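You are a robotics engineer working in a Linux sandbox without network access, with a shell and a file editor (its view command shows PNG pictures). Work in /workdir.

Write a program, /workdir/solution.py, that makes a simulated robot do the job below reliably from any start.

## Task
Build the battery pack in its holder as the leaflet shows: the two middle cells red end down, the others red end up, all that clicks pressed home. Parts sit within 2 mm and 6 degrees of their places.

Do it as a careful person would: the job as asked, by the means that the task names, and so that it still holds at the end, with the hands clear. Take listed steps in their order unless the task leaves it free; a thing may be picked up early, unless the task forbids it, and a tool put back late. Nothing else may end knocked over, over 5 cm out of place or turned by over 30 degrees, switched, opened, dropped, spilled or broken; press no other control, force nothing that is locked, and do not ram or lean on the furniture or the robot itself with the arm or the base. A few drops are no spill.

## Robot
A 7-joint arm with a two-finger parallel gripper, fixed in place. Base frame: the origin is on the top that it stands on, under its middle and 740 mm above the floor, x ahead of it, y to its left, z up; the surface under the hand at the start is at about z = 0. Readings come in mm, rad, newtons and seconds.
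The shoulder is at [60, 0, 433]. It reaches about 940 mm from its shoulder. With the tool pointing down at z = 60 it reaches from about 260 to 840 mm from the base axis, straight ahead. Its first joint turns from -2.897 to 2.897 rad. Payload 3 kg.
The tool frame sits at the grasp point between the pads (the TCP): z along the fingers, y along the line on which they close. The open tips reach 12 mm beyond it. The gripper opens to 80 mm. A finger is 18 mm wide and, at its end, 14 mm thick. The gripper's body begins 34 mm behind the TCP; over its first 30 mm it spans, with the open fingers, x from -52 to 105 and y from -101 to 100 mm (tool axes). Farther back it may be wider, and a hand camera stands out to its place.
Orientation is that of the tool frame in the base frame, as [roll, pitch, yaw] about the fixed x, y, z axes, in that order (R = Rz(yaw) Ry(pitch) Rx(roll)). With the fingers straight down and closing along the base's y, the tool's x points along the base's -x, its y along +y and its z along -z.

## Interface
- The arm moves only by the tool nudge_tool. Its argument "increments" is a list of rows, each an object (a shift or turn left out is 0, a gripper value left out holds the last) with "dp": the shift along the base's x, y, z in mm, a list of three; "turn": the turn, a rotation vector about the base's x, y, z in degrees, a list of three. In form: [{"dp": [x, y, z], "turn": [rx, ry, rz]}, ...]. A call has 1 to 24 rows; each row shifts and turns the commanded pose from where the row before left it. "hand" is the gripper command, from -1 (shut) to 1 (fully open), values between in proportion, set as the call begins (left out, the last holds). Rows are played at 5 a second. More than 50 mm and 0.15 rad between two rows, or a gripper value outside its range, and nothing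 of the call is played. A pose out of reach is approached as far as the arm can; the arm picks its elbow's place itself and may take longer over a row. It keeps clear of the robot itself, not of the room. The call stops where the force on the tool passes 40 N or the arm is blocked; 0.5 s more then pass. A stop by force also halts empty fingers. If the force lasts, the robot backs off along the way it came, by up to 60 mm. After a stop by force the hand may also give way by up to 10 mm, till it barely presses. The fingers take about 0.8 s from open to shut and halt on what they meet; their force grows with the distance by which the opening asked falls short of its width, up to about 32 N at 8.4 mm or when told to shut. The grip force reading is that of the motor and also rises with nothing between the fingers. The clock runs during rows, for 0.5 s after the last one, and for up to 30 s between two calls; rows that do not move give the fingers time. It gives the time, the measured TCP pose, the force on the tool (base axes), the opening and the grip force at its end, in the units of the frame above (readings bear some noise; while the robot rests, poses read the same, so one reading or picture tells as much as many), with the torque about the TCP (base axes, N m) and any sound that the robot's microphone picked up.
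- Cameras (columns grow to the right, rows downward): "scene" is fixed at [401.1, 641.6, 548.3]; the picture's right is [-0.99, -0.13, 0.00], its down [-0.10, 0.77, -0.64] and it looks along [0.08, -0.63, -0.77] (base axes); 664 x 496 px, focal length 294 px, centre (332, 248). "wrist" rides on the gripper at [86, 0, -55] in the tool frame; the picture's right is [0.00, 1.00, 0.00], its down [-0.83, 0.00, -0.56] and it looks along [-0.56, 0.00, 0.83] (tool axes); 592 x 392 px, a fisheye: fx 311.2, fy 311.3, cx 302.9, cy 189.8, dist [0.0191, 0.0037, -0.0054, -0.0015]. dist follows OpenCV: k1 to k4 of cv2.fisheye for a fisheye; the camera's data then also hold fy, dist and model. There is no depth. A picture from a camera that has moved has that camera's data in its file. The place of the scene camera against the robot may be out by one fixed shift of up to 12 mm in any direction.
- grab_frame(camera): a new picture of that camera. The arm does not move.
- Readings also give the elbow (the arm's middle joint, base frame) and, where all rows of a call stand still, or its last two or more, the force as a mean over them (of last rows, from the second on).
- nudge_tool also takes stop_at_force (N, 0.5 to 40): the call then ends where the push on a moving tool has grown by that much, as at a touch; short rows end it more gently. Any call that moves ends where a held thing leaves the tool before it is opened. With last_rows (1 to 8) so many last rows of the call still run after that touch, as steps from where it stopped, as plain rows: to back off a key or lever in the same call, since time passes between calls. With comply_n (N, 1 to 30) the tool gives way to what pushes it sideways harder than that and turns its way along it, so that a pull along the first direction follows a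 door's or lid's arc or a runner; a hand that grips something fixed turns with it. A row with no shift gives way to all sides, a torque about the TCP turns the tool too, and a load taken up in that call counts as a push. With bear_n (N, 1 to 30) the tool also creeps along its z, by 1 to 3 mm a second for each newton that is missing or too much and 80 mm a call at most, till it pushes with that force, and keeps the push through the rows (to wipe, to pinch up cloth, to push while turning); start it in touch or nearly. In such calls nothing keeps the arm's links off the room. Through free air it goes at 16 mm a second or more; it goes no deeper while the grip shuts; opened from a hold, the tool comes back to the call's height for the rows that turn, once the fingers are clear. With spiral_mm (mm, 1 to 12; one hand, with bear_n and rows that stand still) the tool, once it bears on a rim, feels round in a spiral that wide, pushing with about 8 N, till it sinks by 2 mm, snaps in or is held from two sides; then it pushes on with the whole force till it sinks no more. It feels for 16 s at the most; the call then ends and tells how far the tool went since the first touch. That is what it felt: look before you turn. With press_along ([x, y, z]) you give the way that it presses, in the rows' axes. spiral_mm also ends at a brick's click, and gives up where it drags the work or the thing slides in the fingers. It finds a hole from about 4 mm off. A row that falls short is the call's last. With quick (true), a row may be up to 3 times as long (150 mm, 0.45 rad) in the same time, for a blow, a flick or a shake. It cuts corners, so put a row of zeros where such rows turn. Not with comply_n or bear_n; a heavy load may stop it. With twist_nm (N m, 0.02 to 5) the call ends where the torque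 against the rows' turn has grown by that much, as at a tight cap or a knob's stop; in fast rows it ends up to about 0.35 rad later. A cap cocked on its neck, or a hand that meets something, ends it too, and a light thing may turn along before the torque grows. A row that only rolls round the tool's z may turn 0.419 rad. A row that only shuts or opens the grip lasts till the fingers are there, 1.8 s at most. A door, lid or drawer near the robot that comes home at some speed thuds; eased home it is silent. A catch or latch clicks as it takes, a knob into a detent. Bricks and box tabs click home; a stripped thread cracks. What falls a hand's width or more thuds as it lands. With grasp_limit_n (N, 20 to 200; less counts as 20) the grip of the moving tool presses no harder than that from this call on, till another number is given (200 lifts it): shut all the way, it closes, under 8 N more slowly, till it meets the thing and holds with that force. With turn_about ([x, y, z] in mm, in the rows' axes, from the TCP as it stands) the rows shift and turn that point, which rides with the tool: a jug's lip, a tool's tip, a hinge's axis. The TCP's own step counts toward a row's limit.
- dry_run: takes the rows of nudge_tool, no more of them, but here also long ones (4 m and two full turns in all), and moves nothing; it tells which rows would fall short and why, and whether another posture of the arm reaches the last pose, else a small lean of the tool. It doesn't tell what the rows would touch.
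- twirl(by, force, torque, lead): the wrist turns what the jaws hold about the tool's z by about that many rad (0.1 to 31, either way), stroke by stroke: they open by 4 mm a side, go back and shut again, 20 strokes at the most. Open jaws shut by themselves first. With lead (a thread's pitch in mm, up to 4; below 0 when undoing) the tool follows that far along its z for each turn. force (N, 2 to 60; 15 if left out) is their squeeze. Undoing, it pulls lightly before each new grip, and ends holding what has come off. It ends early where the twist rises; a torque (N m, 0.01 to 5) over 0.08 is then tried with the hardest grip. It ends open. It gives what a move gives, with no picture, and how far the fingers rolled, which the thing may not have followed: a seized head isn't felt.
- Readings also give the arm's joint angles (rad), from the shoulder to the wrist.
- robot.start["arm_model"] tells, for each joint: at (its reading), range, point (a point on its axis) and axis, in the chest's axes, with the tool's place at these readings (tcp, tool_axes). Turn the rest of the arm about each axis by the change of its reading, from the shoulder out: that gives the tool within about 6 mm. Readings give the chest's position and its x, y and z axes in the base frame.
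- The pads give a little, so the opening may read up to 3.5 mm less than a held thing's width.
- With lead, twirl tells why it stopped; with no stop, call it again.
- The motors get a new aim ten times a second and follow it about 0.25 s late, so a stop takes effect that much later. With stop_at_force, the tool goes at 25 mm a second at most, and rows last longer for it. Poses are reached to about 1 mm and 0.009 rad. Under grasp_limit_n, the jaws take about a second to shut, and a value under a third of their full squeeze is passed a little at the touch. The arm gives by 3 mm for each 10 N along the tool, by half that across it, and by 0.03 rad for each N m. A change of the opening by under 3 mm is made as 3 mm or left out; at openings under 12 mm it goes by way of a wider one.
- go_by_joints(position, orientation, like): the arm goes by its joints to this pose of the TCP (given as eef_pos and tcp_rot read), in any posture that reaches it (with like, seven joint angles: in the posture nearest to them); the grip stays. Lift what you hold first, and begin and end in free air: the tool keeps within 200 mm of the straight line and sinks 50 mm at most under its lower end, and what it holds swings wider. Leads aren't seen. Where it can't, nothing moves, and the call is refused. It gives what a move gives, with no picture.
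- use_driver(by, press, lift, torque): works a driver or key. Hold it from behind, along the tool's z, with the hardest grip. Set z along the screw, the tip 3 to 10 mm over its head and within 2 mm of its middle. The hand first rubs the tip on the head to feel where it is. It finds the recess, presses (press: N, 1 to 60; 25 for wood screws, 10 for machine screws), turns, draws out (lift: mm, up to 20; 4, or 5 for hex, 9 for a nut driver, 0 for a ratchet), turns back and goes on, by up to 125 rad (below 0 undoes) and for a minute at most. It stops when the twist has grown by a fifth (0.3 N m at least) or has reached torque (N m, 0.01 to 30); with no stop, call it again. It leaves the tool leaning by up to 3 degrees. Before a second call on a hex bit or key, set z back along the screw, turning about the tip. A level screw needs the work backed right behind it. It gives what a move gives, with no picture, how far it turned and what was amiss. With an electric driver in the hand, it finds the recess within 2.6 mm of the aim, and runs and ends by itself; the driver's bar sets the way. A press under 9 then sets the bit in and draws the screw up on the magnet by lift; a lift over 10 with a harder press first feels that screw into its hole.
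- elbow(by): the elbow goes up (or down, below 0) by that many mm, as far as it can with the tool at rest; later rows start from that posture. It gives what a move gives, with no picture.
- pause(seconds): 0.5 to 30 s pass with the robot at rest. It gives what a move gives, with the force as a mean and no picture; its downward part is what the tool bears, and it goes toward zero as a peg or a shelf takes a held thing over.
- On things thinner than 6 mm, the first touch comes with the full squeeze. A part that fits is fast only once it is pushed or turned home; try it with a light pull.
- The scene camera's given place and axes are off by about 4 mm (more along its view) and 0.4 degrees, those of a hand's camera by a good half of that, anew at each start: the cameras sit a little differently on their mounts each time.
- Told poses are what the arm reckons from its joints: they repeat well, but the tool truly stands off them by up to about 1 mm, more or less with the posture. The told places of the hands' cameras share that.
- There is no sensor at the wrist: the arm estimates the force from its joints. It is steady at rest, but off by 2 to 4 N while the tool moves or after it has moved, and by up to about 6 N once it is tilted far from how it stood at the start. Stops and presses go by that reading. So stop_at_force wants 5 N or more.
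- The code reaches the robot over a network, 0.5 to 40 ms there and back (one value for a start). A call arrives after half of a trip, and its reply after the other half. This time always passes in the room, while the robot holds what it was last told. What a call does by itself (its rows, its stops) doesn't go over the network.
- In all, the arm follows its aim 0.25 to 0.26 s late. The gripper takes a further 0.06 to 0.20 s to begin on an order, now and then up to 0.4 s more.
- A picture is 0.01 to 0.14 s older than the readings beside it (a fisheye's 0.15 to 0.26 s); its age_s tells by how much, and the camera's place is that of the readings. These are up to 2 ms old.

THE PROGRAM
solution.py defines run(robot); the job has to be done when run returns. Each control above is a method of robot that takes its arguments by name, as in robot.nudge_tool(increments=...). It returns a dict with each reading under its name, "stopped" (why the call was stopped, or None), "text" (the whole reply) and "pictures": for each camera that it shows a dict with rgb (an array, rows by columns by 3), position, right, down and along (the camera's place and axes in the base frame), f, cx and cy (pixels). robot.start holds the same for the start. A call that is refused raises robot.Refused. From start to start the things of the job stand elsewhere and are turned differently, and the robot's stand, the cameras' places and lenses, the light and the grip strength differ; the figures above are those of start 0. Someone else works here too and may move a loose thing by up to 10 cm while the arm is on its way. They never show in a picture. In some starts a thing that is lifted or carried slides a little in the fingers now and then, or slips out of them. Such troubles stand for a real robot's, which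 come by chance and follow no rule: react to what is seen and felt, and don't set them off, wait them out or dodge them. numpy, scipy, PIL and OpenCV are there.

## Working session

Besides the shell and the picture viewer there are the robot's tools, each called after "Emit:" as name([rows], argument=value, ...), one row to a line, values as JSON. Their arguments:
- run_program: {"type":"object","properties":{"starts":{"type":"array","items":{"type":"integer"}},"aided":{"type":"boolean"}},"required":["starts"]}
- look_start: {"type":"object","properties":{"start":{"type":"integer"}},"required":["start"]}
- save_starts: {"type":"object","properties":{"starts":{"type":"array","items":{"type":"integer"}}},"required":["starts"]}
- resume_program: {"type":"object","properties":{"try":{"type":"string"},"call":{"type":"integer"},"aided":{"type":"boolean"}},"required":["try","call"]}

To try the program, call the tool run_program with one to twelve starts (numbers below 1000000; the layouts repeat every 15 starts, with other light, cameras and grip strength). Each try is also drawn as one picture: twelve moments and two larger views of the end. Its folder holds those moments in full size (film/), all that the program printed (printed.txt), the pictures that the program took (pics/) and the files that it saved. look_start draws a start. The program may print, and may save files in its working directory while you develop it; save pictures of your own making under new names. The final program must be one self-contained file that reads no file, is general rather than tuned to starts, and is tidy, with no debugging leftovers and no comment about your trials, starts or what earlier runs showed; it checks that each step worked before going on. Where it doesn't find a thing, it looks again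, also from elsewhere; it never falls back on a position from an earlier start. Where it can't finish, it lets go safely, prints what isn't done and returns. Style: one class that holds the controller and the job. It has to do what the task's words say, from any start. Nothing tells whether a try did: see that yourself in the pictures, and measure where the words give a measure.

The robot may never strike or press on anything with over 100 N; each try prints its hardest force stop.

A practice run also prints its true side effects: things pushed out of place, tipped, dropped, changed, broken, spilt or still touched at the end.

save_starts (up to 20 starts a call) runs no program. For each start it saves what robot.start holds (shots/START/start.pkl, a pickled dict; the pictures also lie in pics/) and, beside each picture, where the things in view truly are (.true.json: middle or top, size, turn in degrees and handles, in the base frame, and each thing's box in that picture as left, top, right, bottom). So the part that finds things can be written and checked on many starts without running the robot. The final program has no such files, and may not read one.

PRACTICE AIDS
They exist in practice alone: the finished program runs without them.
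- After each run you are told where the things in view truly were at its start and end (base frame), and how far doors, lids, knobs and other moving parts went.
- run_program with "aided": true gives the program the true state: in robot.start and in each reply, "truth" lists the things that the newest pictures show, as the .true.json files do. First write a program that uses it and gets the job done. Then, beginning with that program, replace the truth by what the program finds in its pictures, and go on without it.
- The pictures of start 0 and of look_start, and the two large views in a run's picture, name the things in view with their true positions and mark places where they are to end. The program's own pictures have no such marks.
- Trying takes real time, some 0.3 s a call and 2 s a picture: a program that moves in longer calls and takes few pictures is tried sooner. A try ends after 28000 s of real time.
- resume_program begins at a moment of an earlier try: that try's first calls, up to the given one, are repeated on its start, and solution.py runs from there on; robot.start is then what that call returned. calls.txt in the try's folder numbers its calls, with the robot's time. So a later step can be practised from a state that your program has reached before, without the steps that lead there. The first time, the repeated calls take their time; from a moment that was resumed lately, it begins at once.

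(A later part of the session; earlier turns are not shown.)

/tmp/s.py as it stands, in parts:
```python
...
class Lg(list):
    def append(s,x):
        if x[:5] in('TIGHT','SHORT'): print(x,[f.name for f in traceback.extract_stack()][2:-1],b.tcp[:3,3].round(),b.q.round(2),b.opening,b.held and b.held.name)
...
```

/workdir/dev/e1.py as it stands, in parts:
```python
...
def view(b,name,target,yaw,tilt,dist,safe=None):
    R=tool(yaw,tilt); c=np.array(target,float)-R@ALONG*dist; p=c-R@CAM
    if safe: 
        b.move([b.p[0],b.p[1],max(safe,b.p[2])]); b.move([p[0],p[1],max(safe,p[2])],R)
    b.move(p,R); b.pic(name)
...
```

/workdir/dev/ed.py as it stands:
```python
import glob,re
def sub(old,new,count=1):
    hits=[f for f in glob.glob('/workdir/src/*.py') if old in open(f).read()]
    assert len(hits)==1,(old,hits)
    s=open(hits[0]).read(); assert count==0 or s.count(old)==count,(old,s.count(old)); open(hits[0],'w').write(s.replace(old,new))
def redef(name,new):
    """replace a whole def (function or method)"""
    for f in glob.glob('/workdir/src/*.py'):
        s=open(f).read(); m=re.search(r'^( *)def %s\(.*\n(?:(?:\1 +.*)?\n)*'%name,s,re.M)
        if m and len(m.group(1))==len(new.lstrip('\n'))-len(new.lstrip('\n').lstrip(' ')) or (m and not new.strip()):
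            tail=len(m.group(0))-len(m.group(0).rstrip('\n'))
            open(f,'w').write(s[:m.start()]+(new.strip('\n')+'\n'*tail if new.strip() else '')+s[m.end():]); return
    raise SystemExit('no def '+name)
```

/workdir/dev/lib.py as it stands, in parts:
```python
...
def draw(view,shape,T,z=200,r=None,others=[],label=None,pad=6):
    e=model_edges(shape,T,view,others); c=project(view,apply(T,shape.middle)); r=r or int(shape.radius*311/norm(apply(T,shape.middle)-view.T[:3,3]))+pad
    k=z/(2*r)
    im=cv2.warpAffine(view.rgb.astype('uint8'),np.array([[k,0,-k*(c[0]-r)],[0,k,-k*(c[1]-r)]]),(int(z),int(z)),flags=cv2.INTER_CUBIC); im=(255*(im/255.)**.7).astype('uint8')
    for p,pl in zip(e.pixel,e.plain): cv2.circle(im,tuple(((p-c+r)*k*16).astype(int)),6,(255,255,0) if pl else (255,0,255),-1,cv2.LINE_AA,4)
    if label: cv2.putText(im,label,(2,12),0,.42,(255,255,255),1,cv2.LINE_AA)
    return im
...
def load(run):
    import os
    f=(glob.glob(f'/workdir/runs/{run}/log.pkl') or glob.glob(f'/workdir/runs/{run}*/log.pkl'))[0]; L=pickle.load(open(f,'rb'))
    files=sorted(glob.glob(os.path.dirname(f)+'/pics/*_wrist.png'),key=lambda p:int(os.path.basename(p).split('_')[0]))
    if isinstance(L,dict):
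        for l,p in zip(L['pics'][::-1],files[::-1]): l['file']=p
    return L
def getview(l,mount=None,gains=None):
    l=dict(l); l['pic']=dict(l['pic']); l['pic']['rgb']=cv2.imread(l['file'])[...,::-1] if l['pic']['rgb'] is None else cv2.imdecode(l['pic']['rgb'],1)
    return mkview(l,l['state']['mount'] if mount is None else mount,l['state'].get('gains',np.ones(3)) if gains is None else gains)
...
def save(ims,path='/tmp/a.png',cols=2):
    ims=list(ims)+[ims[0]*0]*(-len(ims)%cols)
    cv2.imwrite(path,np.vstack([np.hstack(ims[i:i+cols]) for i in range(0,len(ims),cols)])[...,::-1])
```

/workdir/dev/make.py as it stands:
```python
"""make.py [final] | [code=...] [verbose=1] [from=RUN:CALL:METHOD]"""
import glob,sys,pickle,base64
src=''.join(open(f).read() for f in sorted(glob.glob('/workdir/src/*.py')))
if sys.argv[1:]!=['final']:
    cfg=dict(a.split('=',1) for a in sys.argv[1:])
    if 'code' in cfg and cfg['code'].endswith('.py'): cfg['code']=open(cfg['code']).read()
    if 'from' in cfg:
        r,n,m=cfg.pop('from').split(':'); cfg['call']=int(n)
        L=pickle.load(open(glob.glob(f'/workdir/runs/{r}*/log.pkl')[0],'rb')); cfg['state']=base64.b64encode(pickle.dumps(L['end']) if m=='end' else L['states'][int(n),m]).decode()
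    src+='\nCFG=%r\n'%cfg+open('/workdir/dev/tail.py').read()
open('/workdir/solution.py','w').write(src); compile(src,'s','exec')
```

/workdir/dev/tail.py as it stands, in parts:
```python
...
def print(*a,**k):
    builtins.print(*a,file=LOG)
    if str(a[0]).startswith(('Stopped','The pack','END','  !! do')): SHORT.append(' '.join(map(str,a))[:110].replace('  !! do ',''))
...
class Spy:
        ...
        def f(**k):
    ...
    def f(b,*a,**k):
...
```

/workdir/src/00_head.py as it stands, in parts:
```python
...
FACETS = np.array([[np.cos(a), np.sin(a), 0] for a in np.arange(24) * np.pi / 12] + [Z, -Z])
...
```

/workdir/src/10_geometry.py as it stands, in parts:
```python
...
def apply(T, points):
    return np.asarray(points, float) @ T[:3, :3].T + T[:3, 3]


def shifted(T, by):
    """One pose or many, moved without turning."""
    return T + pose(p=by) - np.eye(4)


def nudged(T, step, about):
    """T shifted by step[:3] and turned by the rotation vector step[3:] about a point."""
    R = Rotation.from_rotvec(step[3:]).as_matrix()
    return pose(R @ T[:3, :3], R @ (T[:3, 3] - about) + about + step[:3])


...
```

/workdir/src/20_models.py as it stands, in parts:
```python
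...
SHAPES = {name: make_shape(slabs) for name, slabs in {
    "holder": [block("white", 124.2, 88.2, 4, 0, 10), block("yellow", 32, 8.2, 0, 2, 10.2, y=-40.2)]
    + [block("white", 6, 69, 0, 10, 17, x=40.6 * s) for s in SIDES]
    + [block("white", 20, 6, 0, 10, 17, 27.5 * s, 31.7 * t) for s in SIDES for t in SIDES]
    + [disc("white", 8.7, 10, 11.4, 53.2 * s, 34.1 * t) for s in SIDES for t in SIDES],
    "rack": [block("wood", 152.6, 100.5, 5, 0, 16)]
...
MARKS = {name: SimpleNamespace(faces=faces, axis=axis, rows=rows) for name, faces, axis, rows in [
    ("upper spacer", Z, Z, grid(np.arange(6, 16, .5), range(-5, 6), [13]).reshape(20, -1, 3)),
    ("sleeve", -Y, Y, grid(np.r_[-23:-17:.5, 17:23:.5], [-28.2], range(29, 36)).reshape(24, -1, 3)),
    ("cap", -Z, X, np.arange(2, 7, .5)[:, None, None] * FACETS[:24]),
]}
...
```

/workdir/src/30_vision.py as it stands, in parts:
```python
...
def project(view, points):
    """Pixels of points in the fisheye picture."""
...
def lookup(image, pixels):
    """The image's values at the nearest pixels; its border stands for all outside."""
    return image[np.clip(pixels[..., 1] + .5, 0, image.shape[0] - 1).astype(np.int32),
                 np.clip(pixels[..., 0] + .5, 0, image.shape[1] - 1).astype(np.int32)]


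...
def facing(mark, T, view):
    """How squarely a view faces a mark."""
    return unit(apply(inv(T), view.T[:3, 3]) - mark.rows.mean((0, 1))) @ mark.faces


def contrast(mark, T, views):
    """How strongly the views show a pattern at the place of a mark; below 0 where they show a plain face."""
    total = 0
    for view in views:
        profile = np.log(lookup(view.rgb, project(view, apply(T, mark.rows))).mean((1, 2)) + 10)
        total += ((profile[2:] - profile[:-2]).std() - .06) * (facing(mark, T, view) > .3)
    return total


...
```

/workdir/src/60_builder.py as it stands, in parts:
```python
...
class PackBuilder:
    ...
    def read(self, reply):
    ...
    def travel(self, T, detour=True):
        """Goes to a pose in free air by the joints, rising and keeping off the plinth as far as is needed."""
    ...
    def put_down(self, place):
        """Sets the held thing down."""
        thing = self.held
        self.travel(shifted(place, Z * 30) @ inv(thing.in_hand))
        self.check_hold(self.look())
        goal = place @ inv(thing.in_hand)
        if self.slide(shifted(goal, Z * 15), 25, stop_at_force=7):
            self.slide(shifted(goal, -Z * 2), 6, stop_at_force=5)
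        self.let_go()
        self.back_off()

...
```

```bash
cd /workdir; cat > /tmp/r.py <<'E'
exec(open('/workdir/dev/off.py').read())
ims=[]
for run,a,z in ('035_start75',170,186),('035_start75',273,285),('035_start82',171,183),('035_start82',281,292):
    L=load(run); S=pickle.loads(L['states'][min(k for k in L['states'] if k[0]>=z and k[1].startswith('plan'))]); T=[t['T'] for t in S['things'] if t['name']=='cap'][0]
    m=MARKS['cap']; tw=T@nudged(np.eye(4),np.r_[0,0,0,np.pi*X],SHAPES['cap'].middle)
    P=[l for l in L['pics'] if a<l['n']<=z]
    for l in P:
        v=getview(l); print(run,l['n'],'facing %.2f %.2f'%(facing(m,T,v),facing(m,tw,v)),'contrast %.3f %.3f'%(contrast(m,T,[v]),contrast(m,tw,[v])),
           [lookup(v.rgb,project(v,apply(Q,m.rows))).mean((1,2)).round().astype(int) for Q in (T,tw) if facing(m,Q,v)>0])
        v.rgb=v.rgb*2.5; ims.append(draw(v,SHAPES['cap'],T,z=280,pad=22,label=str(l['n'])))
save(ims,cols=4)
E
timeout 200 python /tmp/r.py
```

```text
035_start75 173 facing -0.99 0.99 contrast 0.000 -0.054 [array([47, 46, 46, 46, 46, 47, 47, 47, 47, 48])]
035_start75 177 facing -0.84 0.83 contrast 0.000 -0.057 [array([50, 51, 51, 51, 51, 51, 51, 51, 51, 51])]
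035_start75 181 facing -0.54 0.51 contrast 0.000 -0.058 [array([56, 56, 56, 56, 56, 56, 56, 56, 56, 56])]
035_start75 186 facing -0.78 0.75 contrast 0.000 -0.056 [array([40, 41, 41, 41, 41, 41, 40, 40, 41, 41])]
035_start75 276 facing -0.96 0.96 contrast 0.000 -0.050 [array([130, 131, 131, 130, 130, 129, 128, 127, 125, 123])]
035_start75 280 facing -0.75 0.73 contrast 0.000 -0.054 [array([31, 31, 31, 31, 31, 31, 32, 32, 32, 32])]
035_start75 285 facing -0.88 0.86 contrast 0.000 -0.057 [array([42, 42, 42, 42, 43, 42, 43, 43, 43, 43])]
035_start82 174 facing -0.97 0.97 contrast 0.000 -0.049 [array([63, 62, 63, 64, 63, 63, 64, 63, 62, 62])]
035_start82 178 facing -0.73 0.71 contrast 0.000 -0.046 [array([126, 120, 119, 117, 116, 115, 114, 113, 113, 112])]
035_start82 183 facing -0.52 0.49 contrast 0.000 -0.052 [array([70, 70, 71, 71, 71, 71, 71, 70, 70, 70])]
035_start82 284 facing -0.99 0.99 contrast 0.000 -0.055 [array([65, 65, 66, 66, 66, 66, 66, 66, 66, 66])]
035_start82 288 facing -0.85 0.84 contrast 0.000 -0.054 [array([93, 93, 93, 94, 94, 94, 94, 94, 95, 94])]
035_start82 292 facing -0.85 0.83 contrast 0.000 -0.046 [array([71, 72, 73, 72, 72, 70, 70, 70, 71, 71])]
```

View /tmp/a.png

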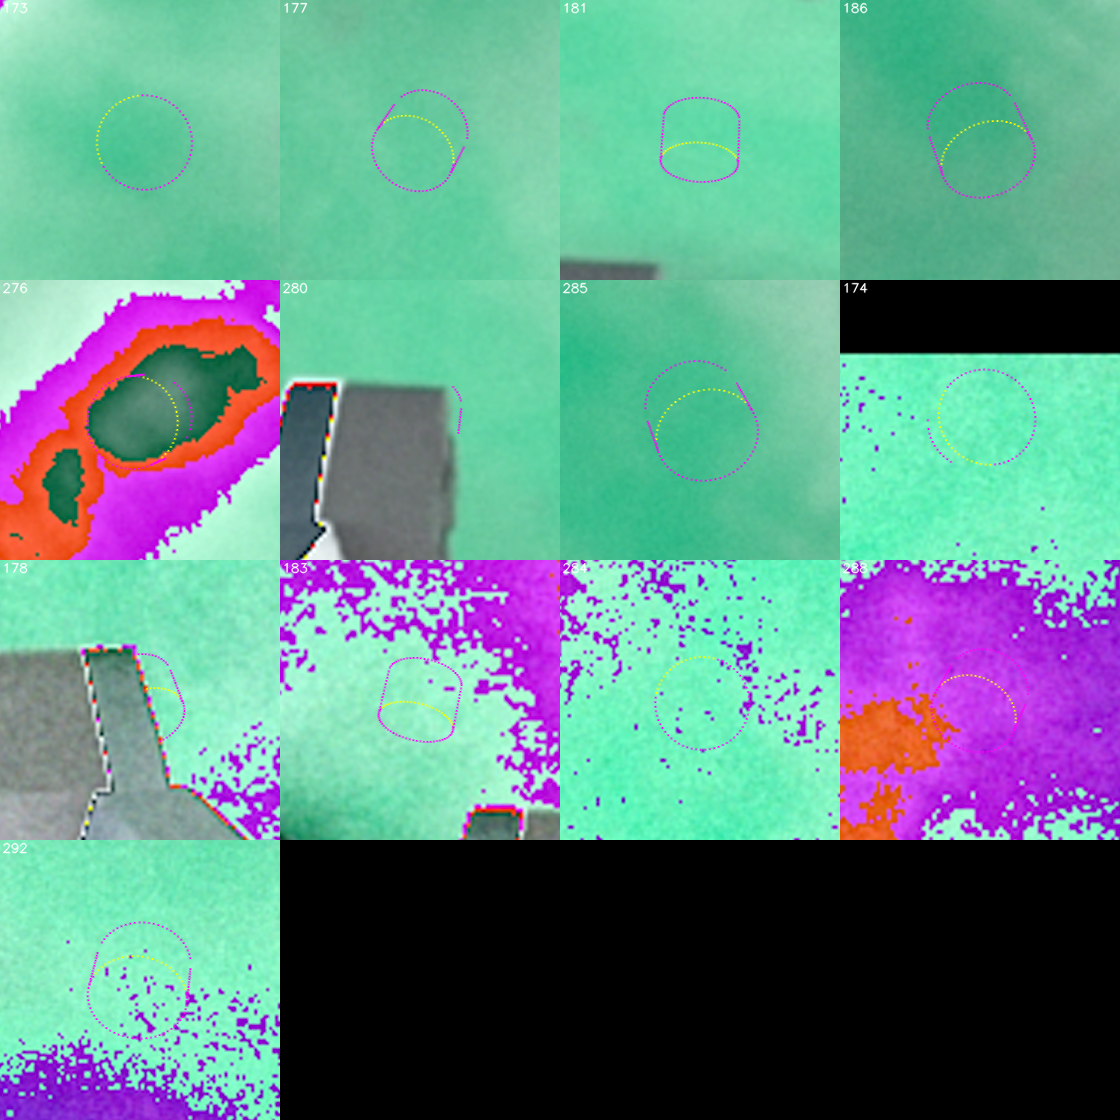

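```bash
cd /workdir; sed -i "s/k\[1\].startswith('plan')/k[1]=='pick'/; s/v.rgb=v.rgb\*2.5/v.rgb=np.clip(v.rgb*3,0,240)/" /tmp/r.py; timeout 200 python /tmp/r.py
```

```text
035_start75 173 facing 0.38 -0.43 contrast 0.022 0.000 [array([10, 10,  9,  9,  9,  9, 10, 11, 13, 16])]
035_start75 177 facing -0.31 0.26 contrast 0.000 0.000 [array([ 4,  4,  5,  6,  7,  7,  8, 10, 11, 15])]
035_start75 181 facing -0.74 0.71 contrast 0.000 -0.001 [array([ 3,  3,  5,  6,  8,  9,  9, 10, 10, 14])]
035_start75 186 facing 0.71 -0.73 contrast 0.039 0.000 [array([5, 5, 5, 5, 5, 5, 4, 5, 6, 9])]
035_start75 276 facing 0.25 -0.31 contrast 0.000 0.000 [array([11, 11, 11, 11, 11, 11, 11, 12, 13, 14])]
035_start75 280 facing -0.43 0.38 contrast 0.000 -0.031 [array([ 6,  7,  8,  8,  9,  9,  9, 10, 11, 12])]
035_start75 285 facing 0.72 -0.75 contrast 0.013 0.000 [array([ 7,  7,  7,  7,  7,  7,  7,  7,  8, 11])]
035_start82 174 facing -0.26 0.20 contrast 0.000 0.000 [array([18, 17, 18, 19, 19, 20, 20, 21, 24, 28])]
035_start82 178 facing -0.19 0.13 contrast 0.000 0.000 [array([16, 17, 18, 18, 19, 19, 21, 20, 21, 23])]
035_start82 183 facing 0.67 -0.70 contrast 0.065 0.000 [array([18, 19, 19, 19, 18, 17, 17, 17, 21, 29])]
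035_start82 284 facing 0.23 -0.29 contrast 0.000 0.000 [array([22, 23, 24, 24, 24, 23, 23, 25, 27, 31])]
035_start82 288 facing 0.10 -0.15 contrast 0.000 0.000 [array([33, 33, 33, 33, 35, 36, 38, 37, 36, 38])]
035_start82 292 facing 0.68 -0.71 contrast 0.021 0.000 [array([ 6,  6,  7,  9, 11, 13, 14, 15, 14, 17])]
```

View /tmp/a.png

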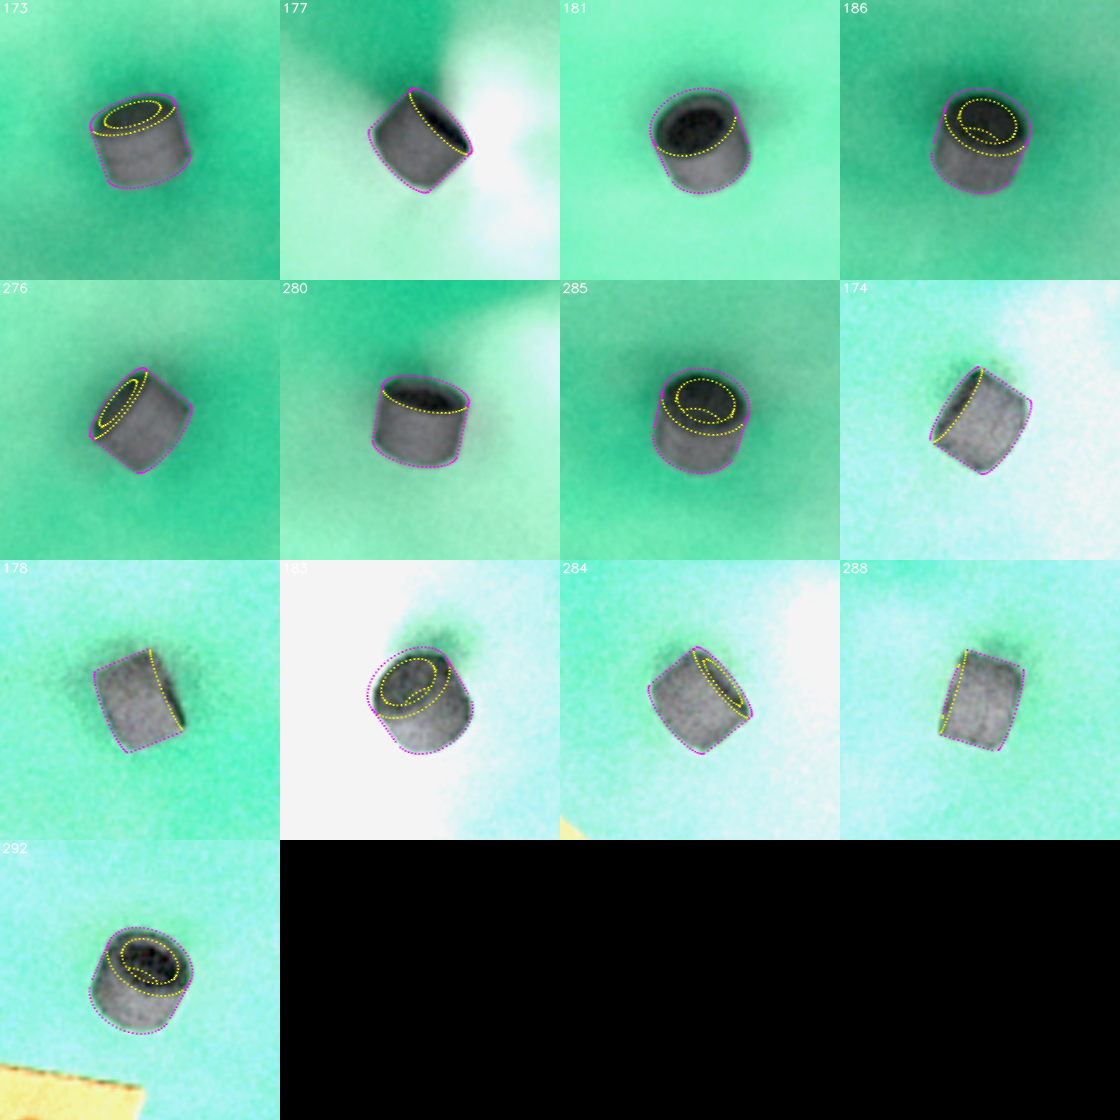

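```bash
cd /workdir; cat > /tmp/r.py <<'E'
exec(open('/workdir/dev/off.py').read())
def con(m,T,v,rows):
    pr=np.log(np.median(lookup(v.rgb,project(v,apply(T,rows))).mean(2),1)+5)
    return np.sqrt(np.mean((pr[2:]-pr[:-2])**2))
name=sys.argv[1]; m=MARKS[name]; rows=np.arange(2,6.6,.5)[:,None,None]*FACETS[:24] if name=='cap' else m.rows
for run in sys.argv[2:]:
    L=load(run); keys=sorted(L['states']); 
    for n,meth in keys:
        if meth!='pick': continue
        S=pickle.loads(L['states'][n,meth]); t=[t for t in S['things'] if t['name']==name][0]; T=t['T']
        if T is None: continue
        a=max(k[0] for k in keys if k[1]=='locate' and k[0]<n); tw=T@nudged(np.eye(4),np.r_[0,0,0,np.pi*m.axis],SHAPES[name].middle); out=[]
        for l in [l for l in L['pics'] if a<l['n']<=n]:
            v=getview(l); c=apply(T,SHAPES[name].middle)
            if norm(project(v,c)-v.c)>40 or norm(v.T[:3,3]-c)>300: continue
            out+=['%s f%.1f %.2f(%.2f)'%(k,facing(m,Q,v),con(m,Q,v,rows),contrast(m,Q,[v])+.06) for k,Q in(('T',T),('tw',tw)) if facing(m,Q,v)>.3]
        if out: print(run[-7:],n,'up %.0f'%T[2,2],' | '.join(out))
E
timeout 280 python /tmp/r.py cap 035_start75 035_start80 035_start82 035_start85 034_start76 | cut -c1-170;  timeout 100 python /tmp/r.py sleeve 033_start75 033_start76 033_start80 033_start86| cut -c1-220; timeout 100 python /tmp/r.py "upper spacer" 033_start75 033_start76 033_start80 033_start86 | cut -c1-220
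```

```text
start75 81 up 1 tw f0.9 0.03(0.02) | tw f0.9 0.03(0.03)
start75 125 up -1 T f0.9 0.22(0.18) | T f0.9 0.26(0.17)
start75 186 up -0 T f0.4 0.13(0.08) | tw f0.7 0.21(0.06) | T f0.7 0.12(0.10)
start75 234 up -1 T f0.9 0.31(0.18) | T f0.9 0.29(0.18)
start75 285 up -0 tw f0.4 0.12(0.03) | T f0.7 0.09(0.07)
start80 77 up 1 tw f0.9 0.03(0.03) | tw f0.9 0.03(0.02)
start80 137 up -0 T f0.6 0.17(0.06)
start80 181 up -1 T f0.9 0.20(0.14) | T f0.9 0.23(0.19)
start80 238 up 0 tw f0.4 0.11(0.06) | T f0.3 0.10(0.08) | T f0.7 0.18(0.06)
start80 262 up -1 T f0.9 0.16(0.15) | T f0.9 0.25(0.17)
start80 327 up 0 T f0.4 0.08(0.06) | tw f0.3 0.12(0.08) | T f0.7 0.07(0.06) | tw f0.7 0.13(0.05)
start80 358 up -0 T f0.7 0.17(0.06)
start82 77 up 1 tw f0.9 0.03(0.03) | tw f0.9 0.02(0.01)
start82 123 up -1 T f0.9 0.28(0.19) | T f0.9 0.23(0.17)
start82 183 up -0 T f0.7 0.11(0.12)
start82 233 up -1 T f0.8 0.41(0.23) | T f0.9 0.37(0.25)
start82 292 up 0 T f0.7 0.21(0.08)
start85 79 up 1 tw f0.9 0.03(0.03) | tw f0.9 0.02(0.02)
start85 120 up -1 T f0.9 0.23(0.18) | T f0.9 0.40(0.19)
start85 174 up -0 tw f0.4 0.08(0.05) | T f0.7 0.22(0.06)
start85 269 up 1 tw f0.6 0.02(0.01)
start76 80 up 1 tw f0.9 0.03(0.01) | tw f0.9 0.03(0.03)
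start76 115 up 1 tw f0.9 0.04(0.03) | tw f0.9 0.02(0.02)
start76 149 up 1 tw f0.9 0.02(0.02) | tw f0.9 0.04(0.02)
start76 184 up 1 tw f0.9 0.03(0.02) | tw f0.9 0.03(0.02)
start76 218 up 1 tw f0.9 0.03(0.02) | tw f0.9 0.02(0.03)
start76 255 up 1 tw f0.9 0.03(0.02) | tw f0.9 0.03(0.03)
start75 835 up -0 T f0.4 0.25(0.23) | tw f0.4 0.07(0.07) | T f0.4 0.22(0.23) | tw f0.4 0.02(0.02) | T f0.4 0.21(0.22) | tw f0.4 0.02(0.02) | T f0.4 0.23(0.22) | tw f0.4 0.02(0.02)
start75 865 up 1 T f0.4 0.36(0.27) | tw f0.4 0.01(0.01)
start76 917 up 0 T f0.4 0.17(0.15) | tw f0.4 0.01(0.01) | T f0.4 0.27(0.23) | tw f0.4 0.02(0.02) | T f0.4 0.27(0.21) | tw f0.4 0.02(0.02) | T f0.4 0.28(0.22) | tw f0.4 0.02(0.02) | T f0.4 0.25(0.20) | tw f0.4 0.02(0.01)
start76 955 up -0 T f0.4 0.26(0.22) | tw f0.4 0.01(0.01) | T f0.4 0.19(0.17) | tw f0.4 0.01(0.01) | T f0.4 0.20(0.17) | tw f0.4 0.01(0.01) | T f0.4 0.19(0.17) | tw f0.4 0.01(0.01) | T f0.4 0.20(0.18) | tw f0.4 0.01(0.01)
start76 992 up 1 T f0.4 0.27(0.23) | tw f0.4 0.03(0.02) | T f0.4 0.29(0.21) | tw f0.4 0.02(0.01) | T f0.4 0.26(0.21) | tw f0.4 0.03(0.02)
start80 1001 up -0 T f0.4 0.25(0.23) | tw f0.4 0.01(0.01) | T f0.4 0.28(0.24) | tw f0.4 0.01(0.01) | T f0.4 0.28(0.24) | tw f0.4 0.01(0.01) | T f0.4 0.27(0.24) | tw f0.4 0.01(0.01)
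start80 1031 up 1 T f0.4 0.33(0.25) | tw f0.4 0.01(0.01)
start80 1066 up 0 T f0.4 0.34(0.29) | tw f0.4 0.01(0.01) | T f0.4 0.30(0.26) | tw f0.4 0.00(0.00) | T f0.4 0.32(0.26) | tw f0.4 0.00(0.00) | T f0.4 0.30(0.26) | tw f0.4 0.00(0.00) | T f0.4 0.32(0.26) | tw f0.4 0.00(0.00)
start80 1098 up 1 T f0.4 0.31(0.26) | tw f0.4 0.01(0.01)
start86 937 up -0 T f0.4 0.21(0.19) | tw f0.4 0.03(0.03) | T f0.4 0.27(0.26) | tw f0.4 0.05(0.04) | T f0.4 0.29(0.27) | tw f0.4 0.05(0.05) | T f0.4 0.28(0.27) | tw f0.4 0.05(0.04)
start75 525 up 1 T f0.9 0.12(0.11) | tw f0.9 0.01(0.00) | T f0.9 0.02(0.02) | tw f0.9 0.00(0.00)
start76 596 up 1 T f1.0 0.05(0.05) | tw f1.0 0.01(0.01) | T f0.6 0.19(0.17) | tw f0.7 0.01(0.01)
start76 621 up 1 T f0.9 0.07(0.06) | tw f0.9 0.01(0.01) | T f0.9 0.06(0.06) | tw f0.9 0.01(0.01)
start80 593 up 1 T f0.9 0.06(0.05) | tw f0.9 0.01(0.00) | T f0.9 0.07(0.07) | tw f0.9 0.00(0.00)
start80 622 up 1 T f0.9 0.09(0.08) | tw f0.9 0.00(0.00) | T f0.9 0.11(0.10) | tw f0.9 0.00(0.00)
start86 550 up 1 T f0.9 0.05(0.05) | tw f0.9 0.01(0.00) | T f0.9 0.09(0.09) | tw f0.9 0.01(0.00)
start86 578 up 1 T f0.9 0.02(0.02) | tw f0.9 0.01(0.00) | T f0.9 0.13(0.12) | tw f0.9 0.00(0.00)
```

```bash
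cd /workdir; sed -i 's/np.arange(2,6.6,.5)/np.arange(2,5.9,.5)/' /tmp/r.py; timeout 280 python /tmp/r.py cap 035_start75 035_start80 035_start82 035_start85 | cut -c1-170
```

```text
start75 81 up 1 tw f0.9 0.01(0.02) | tw f0.9 0.01(0.03)
start75 125 up -1 T f0.9 0.17(0.18) | T f0.9 0.26(0.17)
start75 186 up -0 T f0.4 0.04(0.08) | tw f0.7 0.23(0.06) | T f0.7 0.04(0.10)
start75 234 up -1 T f0.9 0.28(0.18) | T f0.9 0.25(0.18)
start75 285 up -0 tw f0.4 0.14(0.03) | T f0.7 0.02(0.07)
start80 77 up 1 tw f0.9 0.01(0.03) | tw f0.9 0.01(0.02)
start80 137 up -0 T f0.6 0.17(0.06)
start80 181 up -1 T f0.9 0.11(0.14) | T f0.9 0.16(0.19)
start80 238 up 0 tw f0.4 0.05(0.06) | T f0.3 0.04(0.08) | T f0.7 0.12(0.06)
start80 262 up -1 T f0.9 0.10(0.15) | T f0.9 0.23(0.17)
start80 327 up 0 T f0.4 0.04(0.06) | tw f0.3 0.10(0.08) | T f0.7 0.02(0.06) | tw f0.7 0.13(0.05)
start80 358 up -0 T f0.7 0.17(0.06)
start82 77 up 1 tw f0.9 0.02(0.03) | tw f0.9 0.02(0.01)
start82 123 up -1 T f0.9 0.25(0.19) | T f0.9 0.16(0.17)
start82 183 up -0 T f0.7 0.05(0.12)
start82 233 up -1 T f0.8 0.36(0.23) | T f0.9 0.33(0.25)
start82 292 up 0 T f0.7 0.20(0.08)
start85 79 up 1 tw f0.9 0.02(0.03) | tw f0.9 0.02(0.02)
start85 120 up -1 T f0.9 0.16(0.18) | T f0.9 0.37(0.19)
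start85 174 up -0 tw f0.4 0.05(0.05) | T f0.7 0.12(0.06)
start85 269 up 1 tw f0.6 0.02(0.01)
```

```bash
cd /workdir; cat > /tmp/e.py <<'E'
exec(open('/workdir/dev/ed.py').read())
sub('np.arange(2, 7, .5)[:, None, None] * FACETS[:24]','np.arange(2, 6, .5)[:, None, None] * FACETS[:24]')
sub('''        profile = np.log(lookup(view.rgb, project(view, apply(T, mark.rows))).mean((1, 2)) + 10)
        total += ((profile[2:] - profile[:-2]).std() - .06) * (facing(mark, T, view) > .3)''',
'''        profile = np.log(np.median(lookup(view.rgb, project(view, apply(T, mark.rows))).mean(2), 1) + 5)
        total += (np.sqrt(np.mean((profile[2:] - profile[:-2]) ** 2)) - .075) * (facing(mark, T, view) > .3)''')
sub('''        thing = self.held
        self.travel(shifted(place, Z * 30) @ inv(thing.in_hand))
''','''        thing = self.held
        thing.sure &= bool(place[2, :3] @ thing.origin[2, :3] > .7)
        self.travel(shifted(place, Z * 30) @ inv(thing.in_hand))
''')
E
python /tmp/e.py; python dev/make.py; grep -n "sure" src/60_builder.py
```

```text
12:        self.things = [SimpleNamespace(name=name, shape=SHAPES[name], T=None, last=None, sure=True,
174:            thing.T, thing.last, thing.sure = None, apply(thing.T, thing.shape.middle), False
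183:            before, usual = len(missing), all(thing.sure for thing in missing)
265:        thing.sure = False
276:        shape, others, rests = thing.shape, self.scenery(thing), None if thing.sure else RESTS[thing.name]
288:        """Measures a loose thing's pose from close by, from two sides and from that of its mark."""
297:                        thing.sure = not mark
498:        """Measures how the held thing sits between the pads, as it was or slid and swung; gives how far it has moved."""
512:        thing.sure &= bool(place[2, :3] @ thing.origin[2, :3] > .7)
522:        """Measures the held part and what it goes onto in one picture; gives the tool's pose at the seat."""
686:        """Measures a part that should be in its seat, from two sides."""
```

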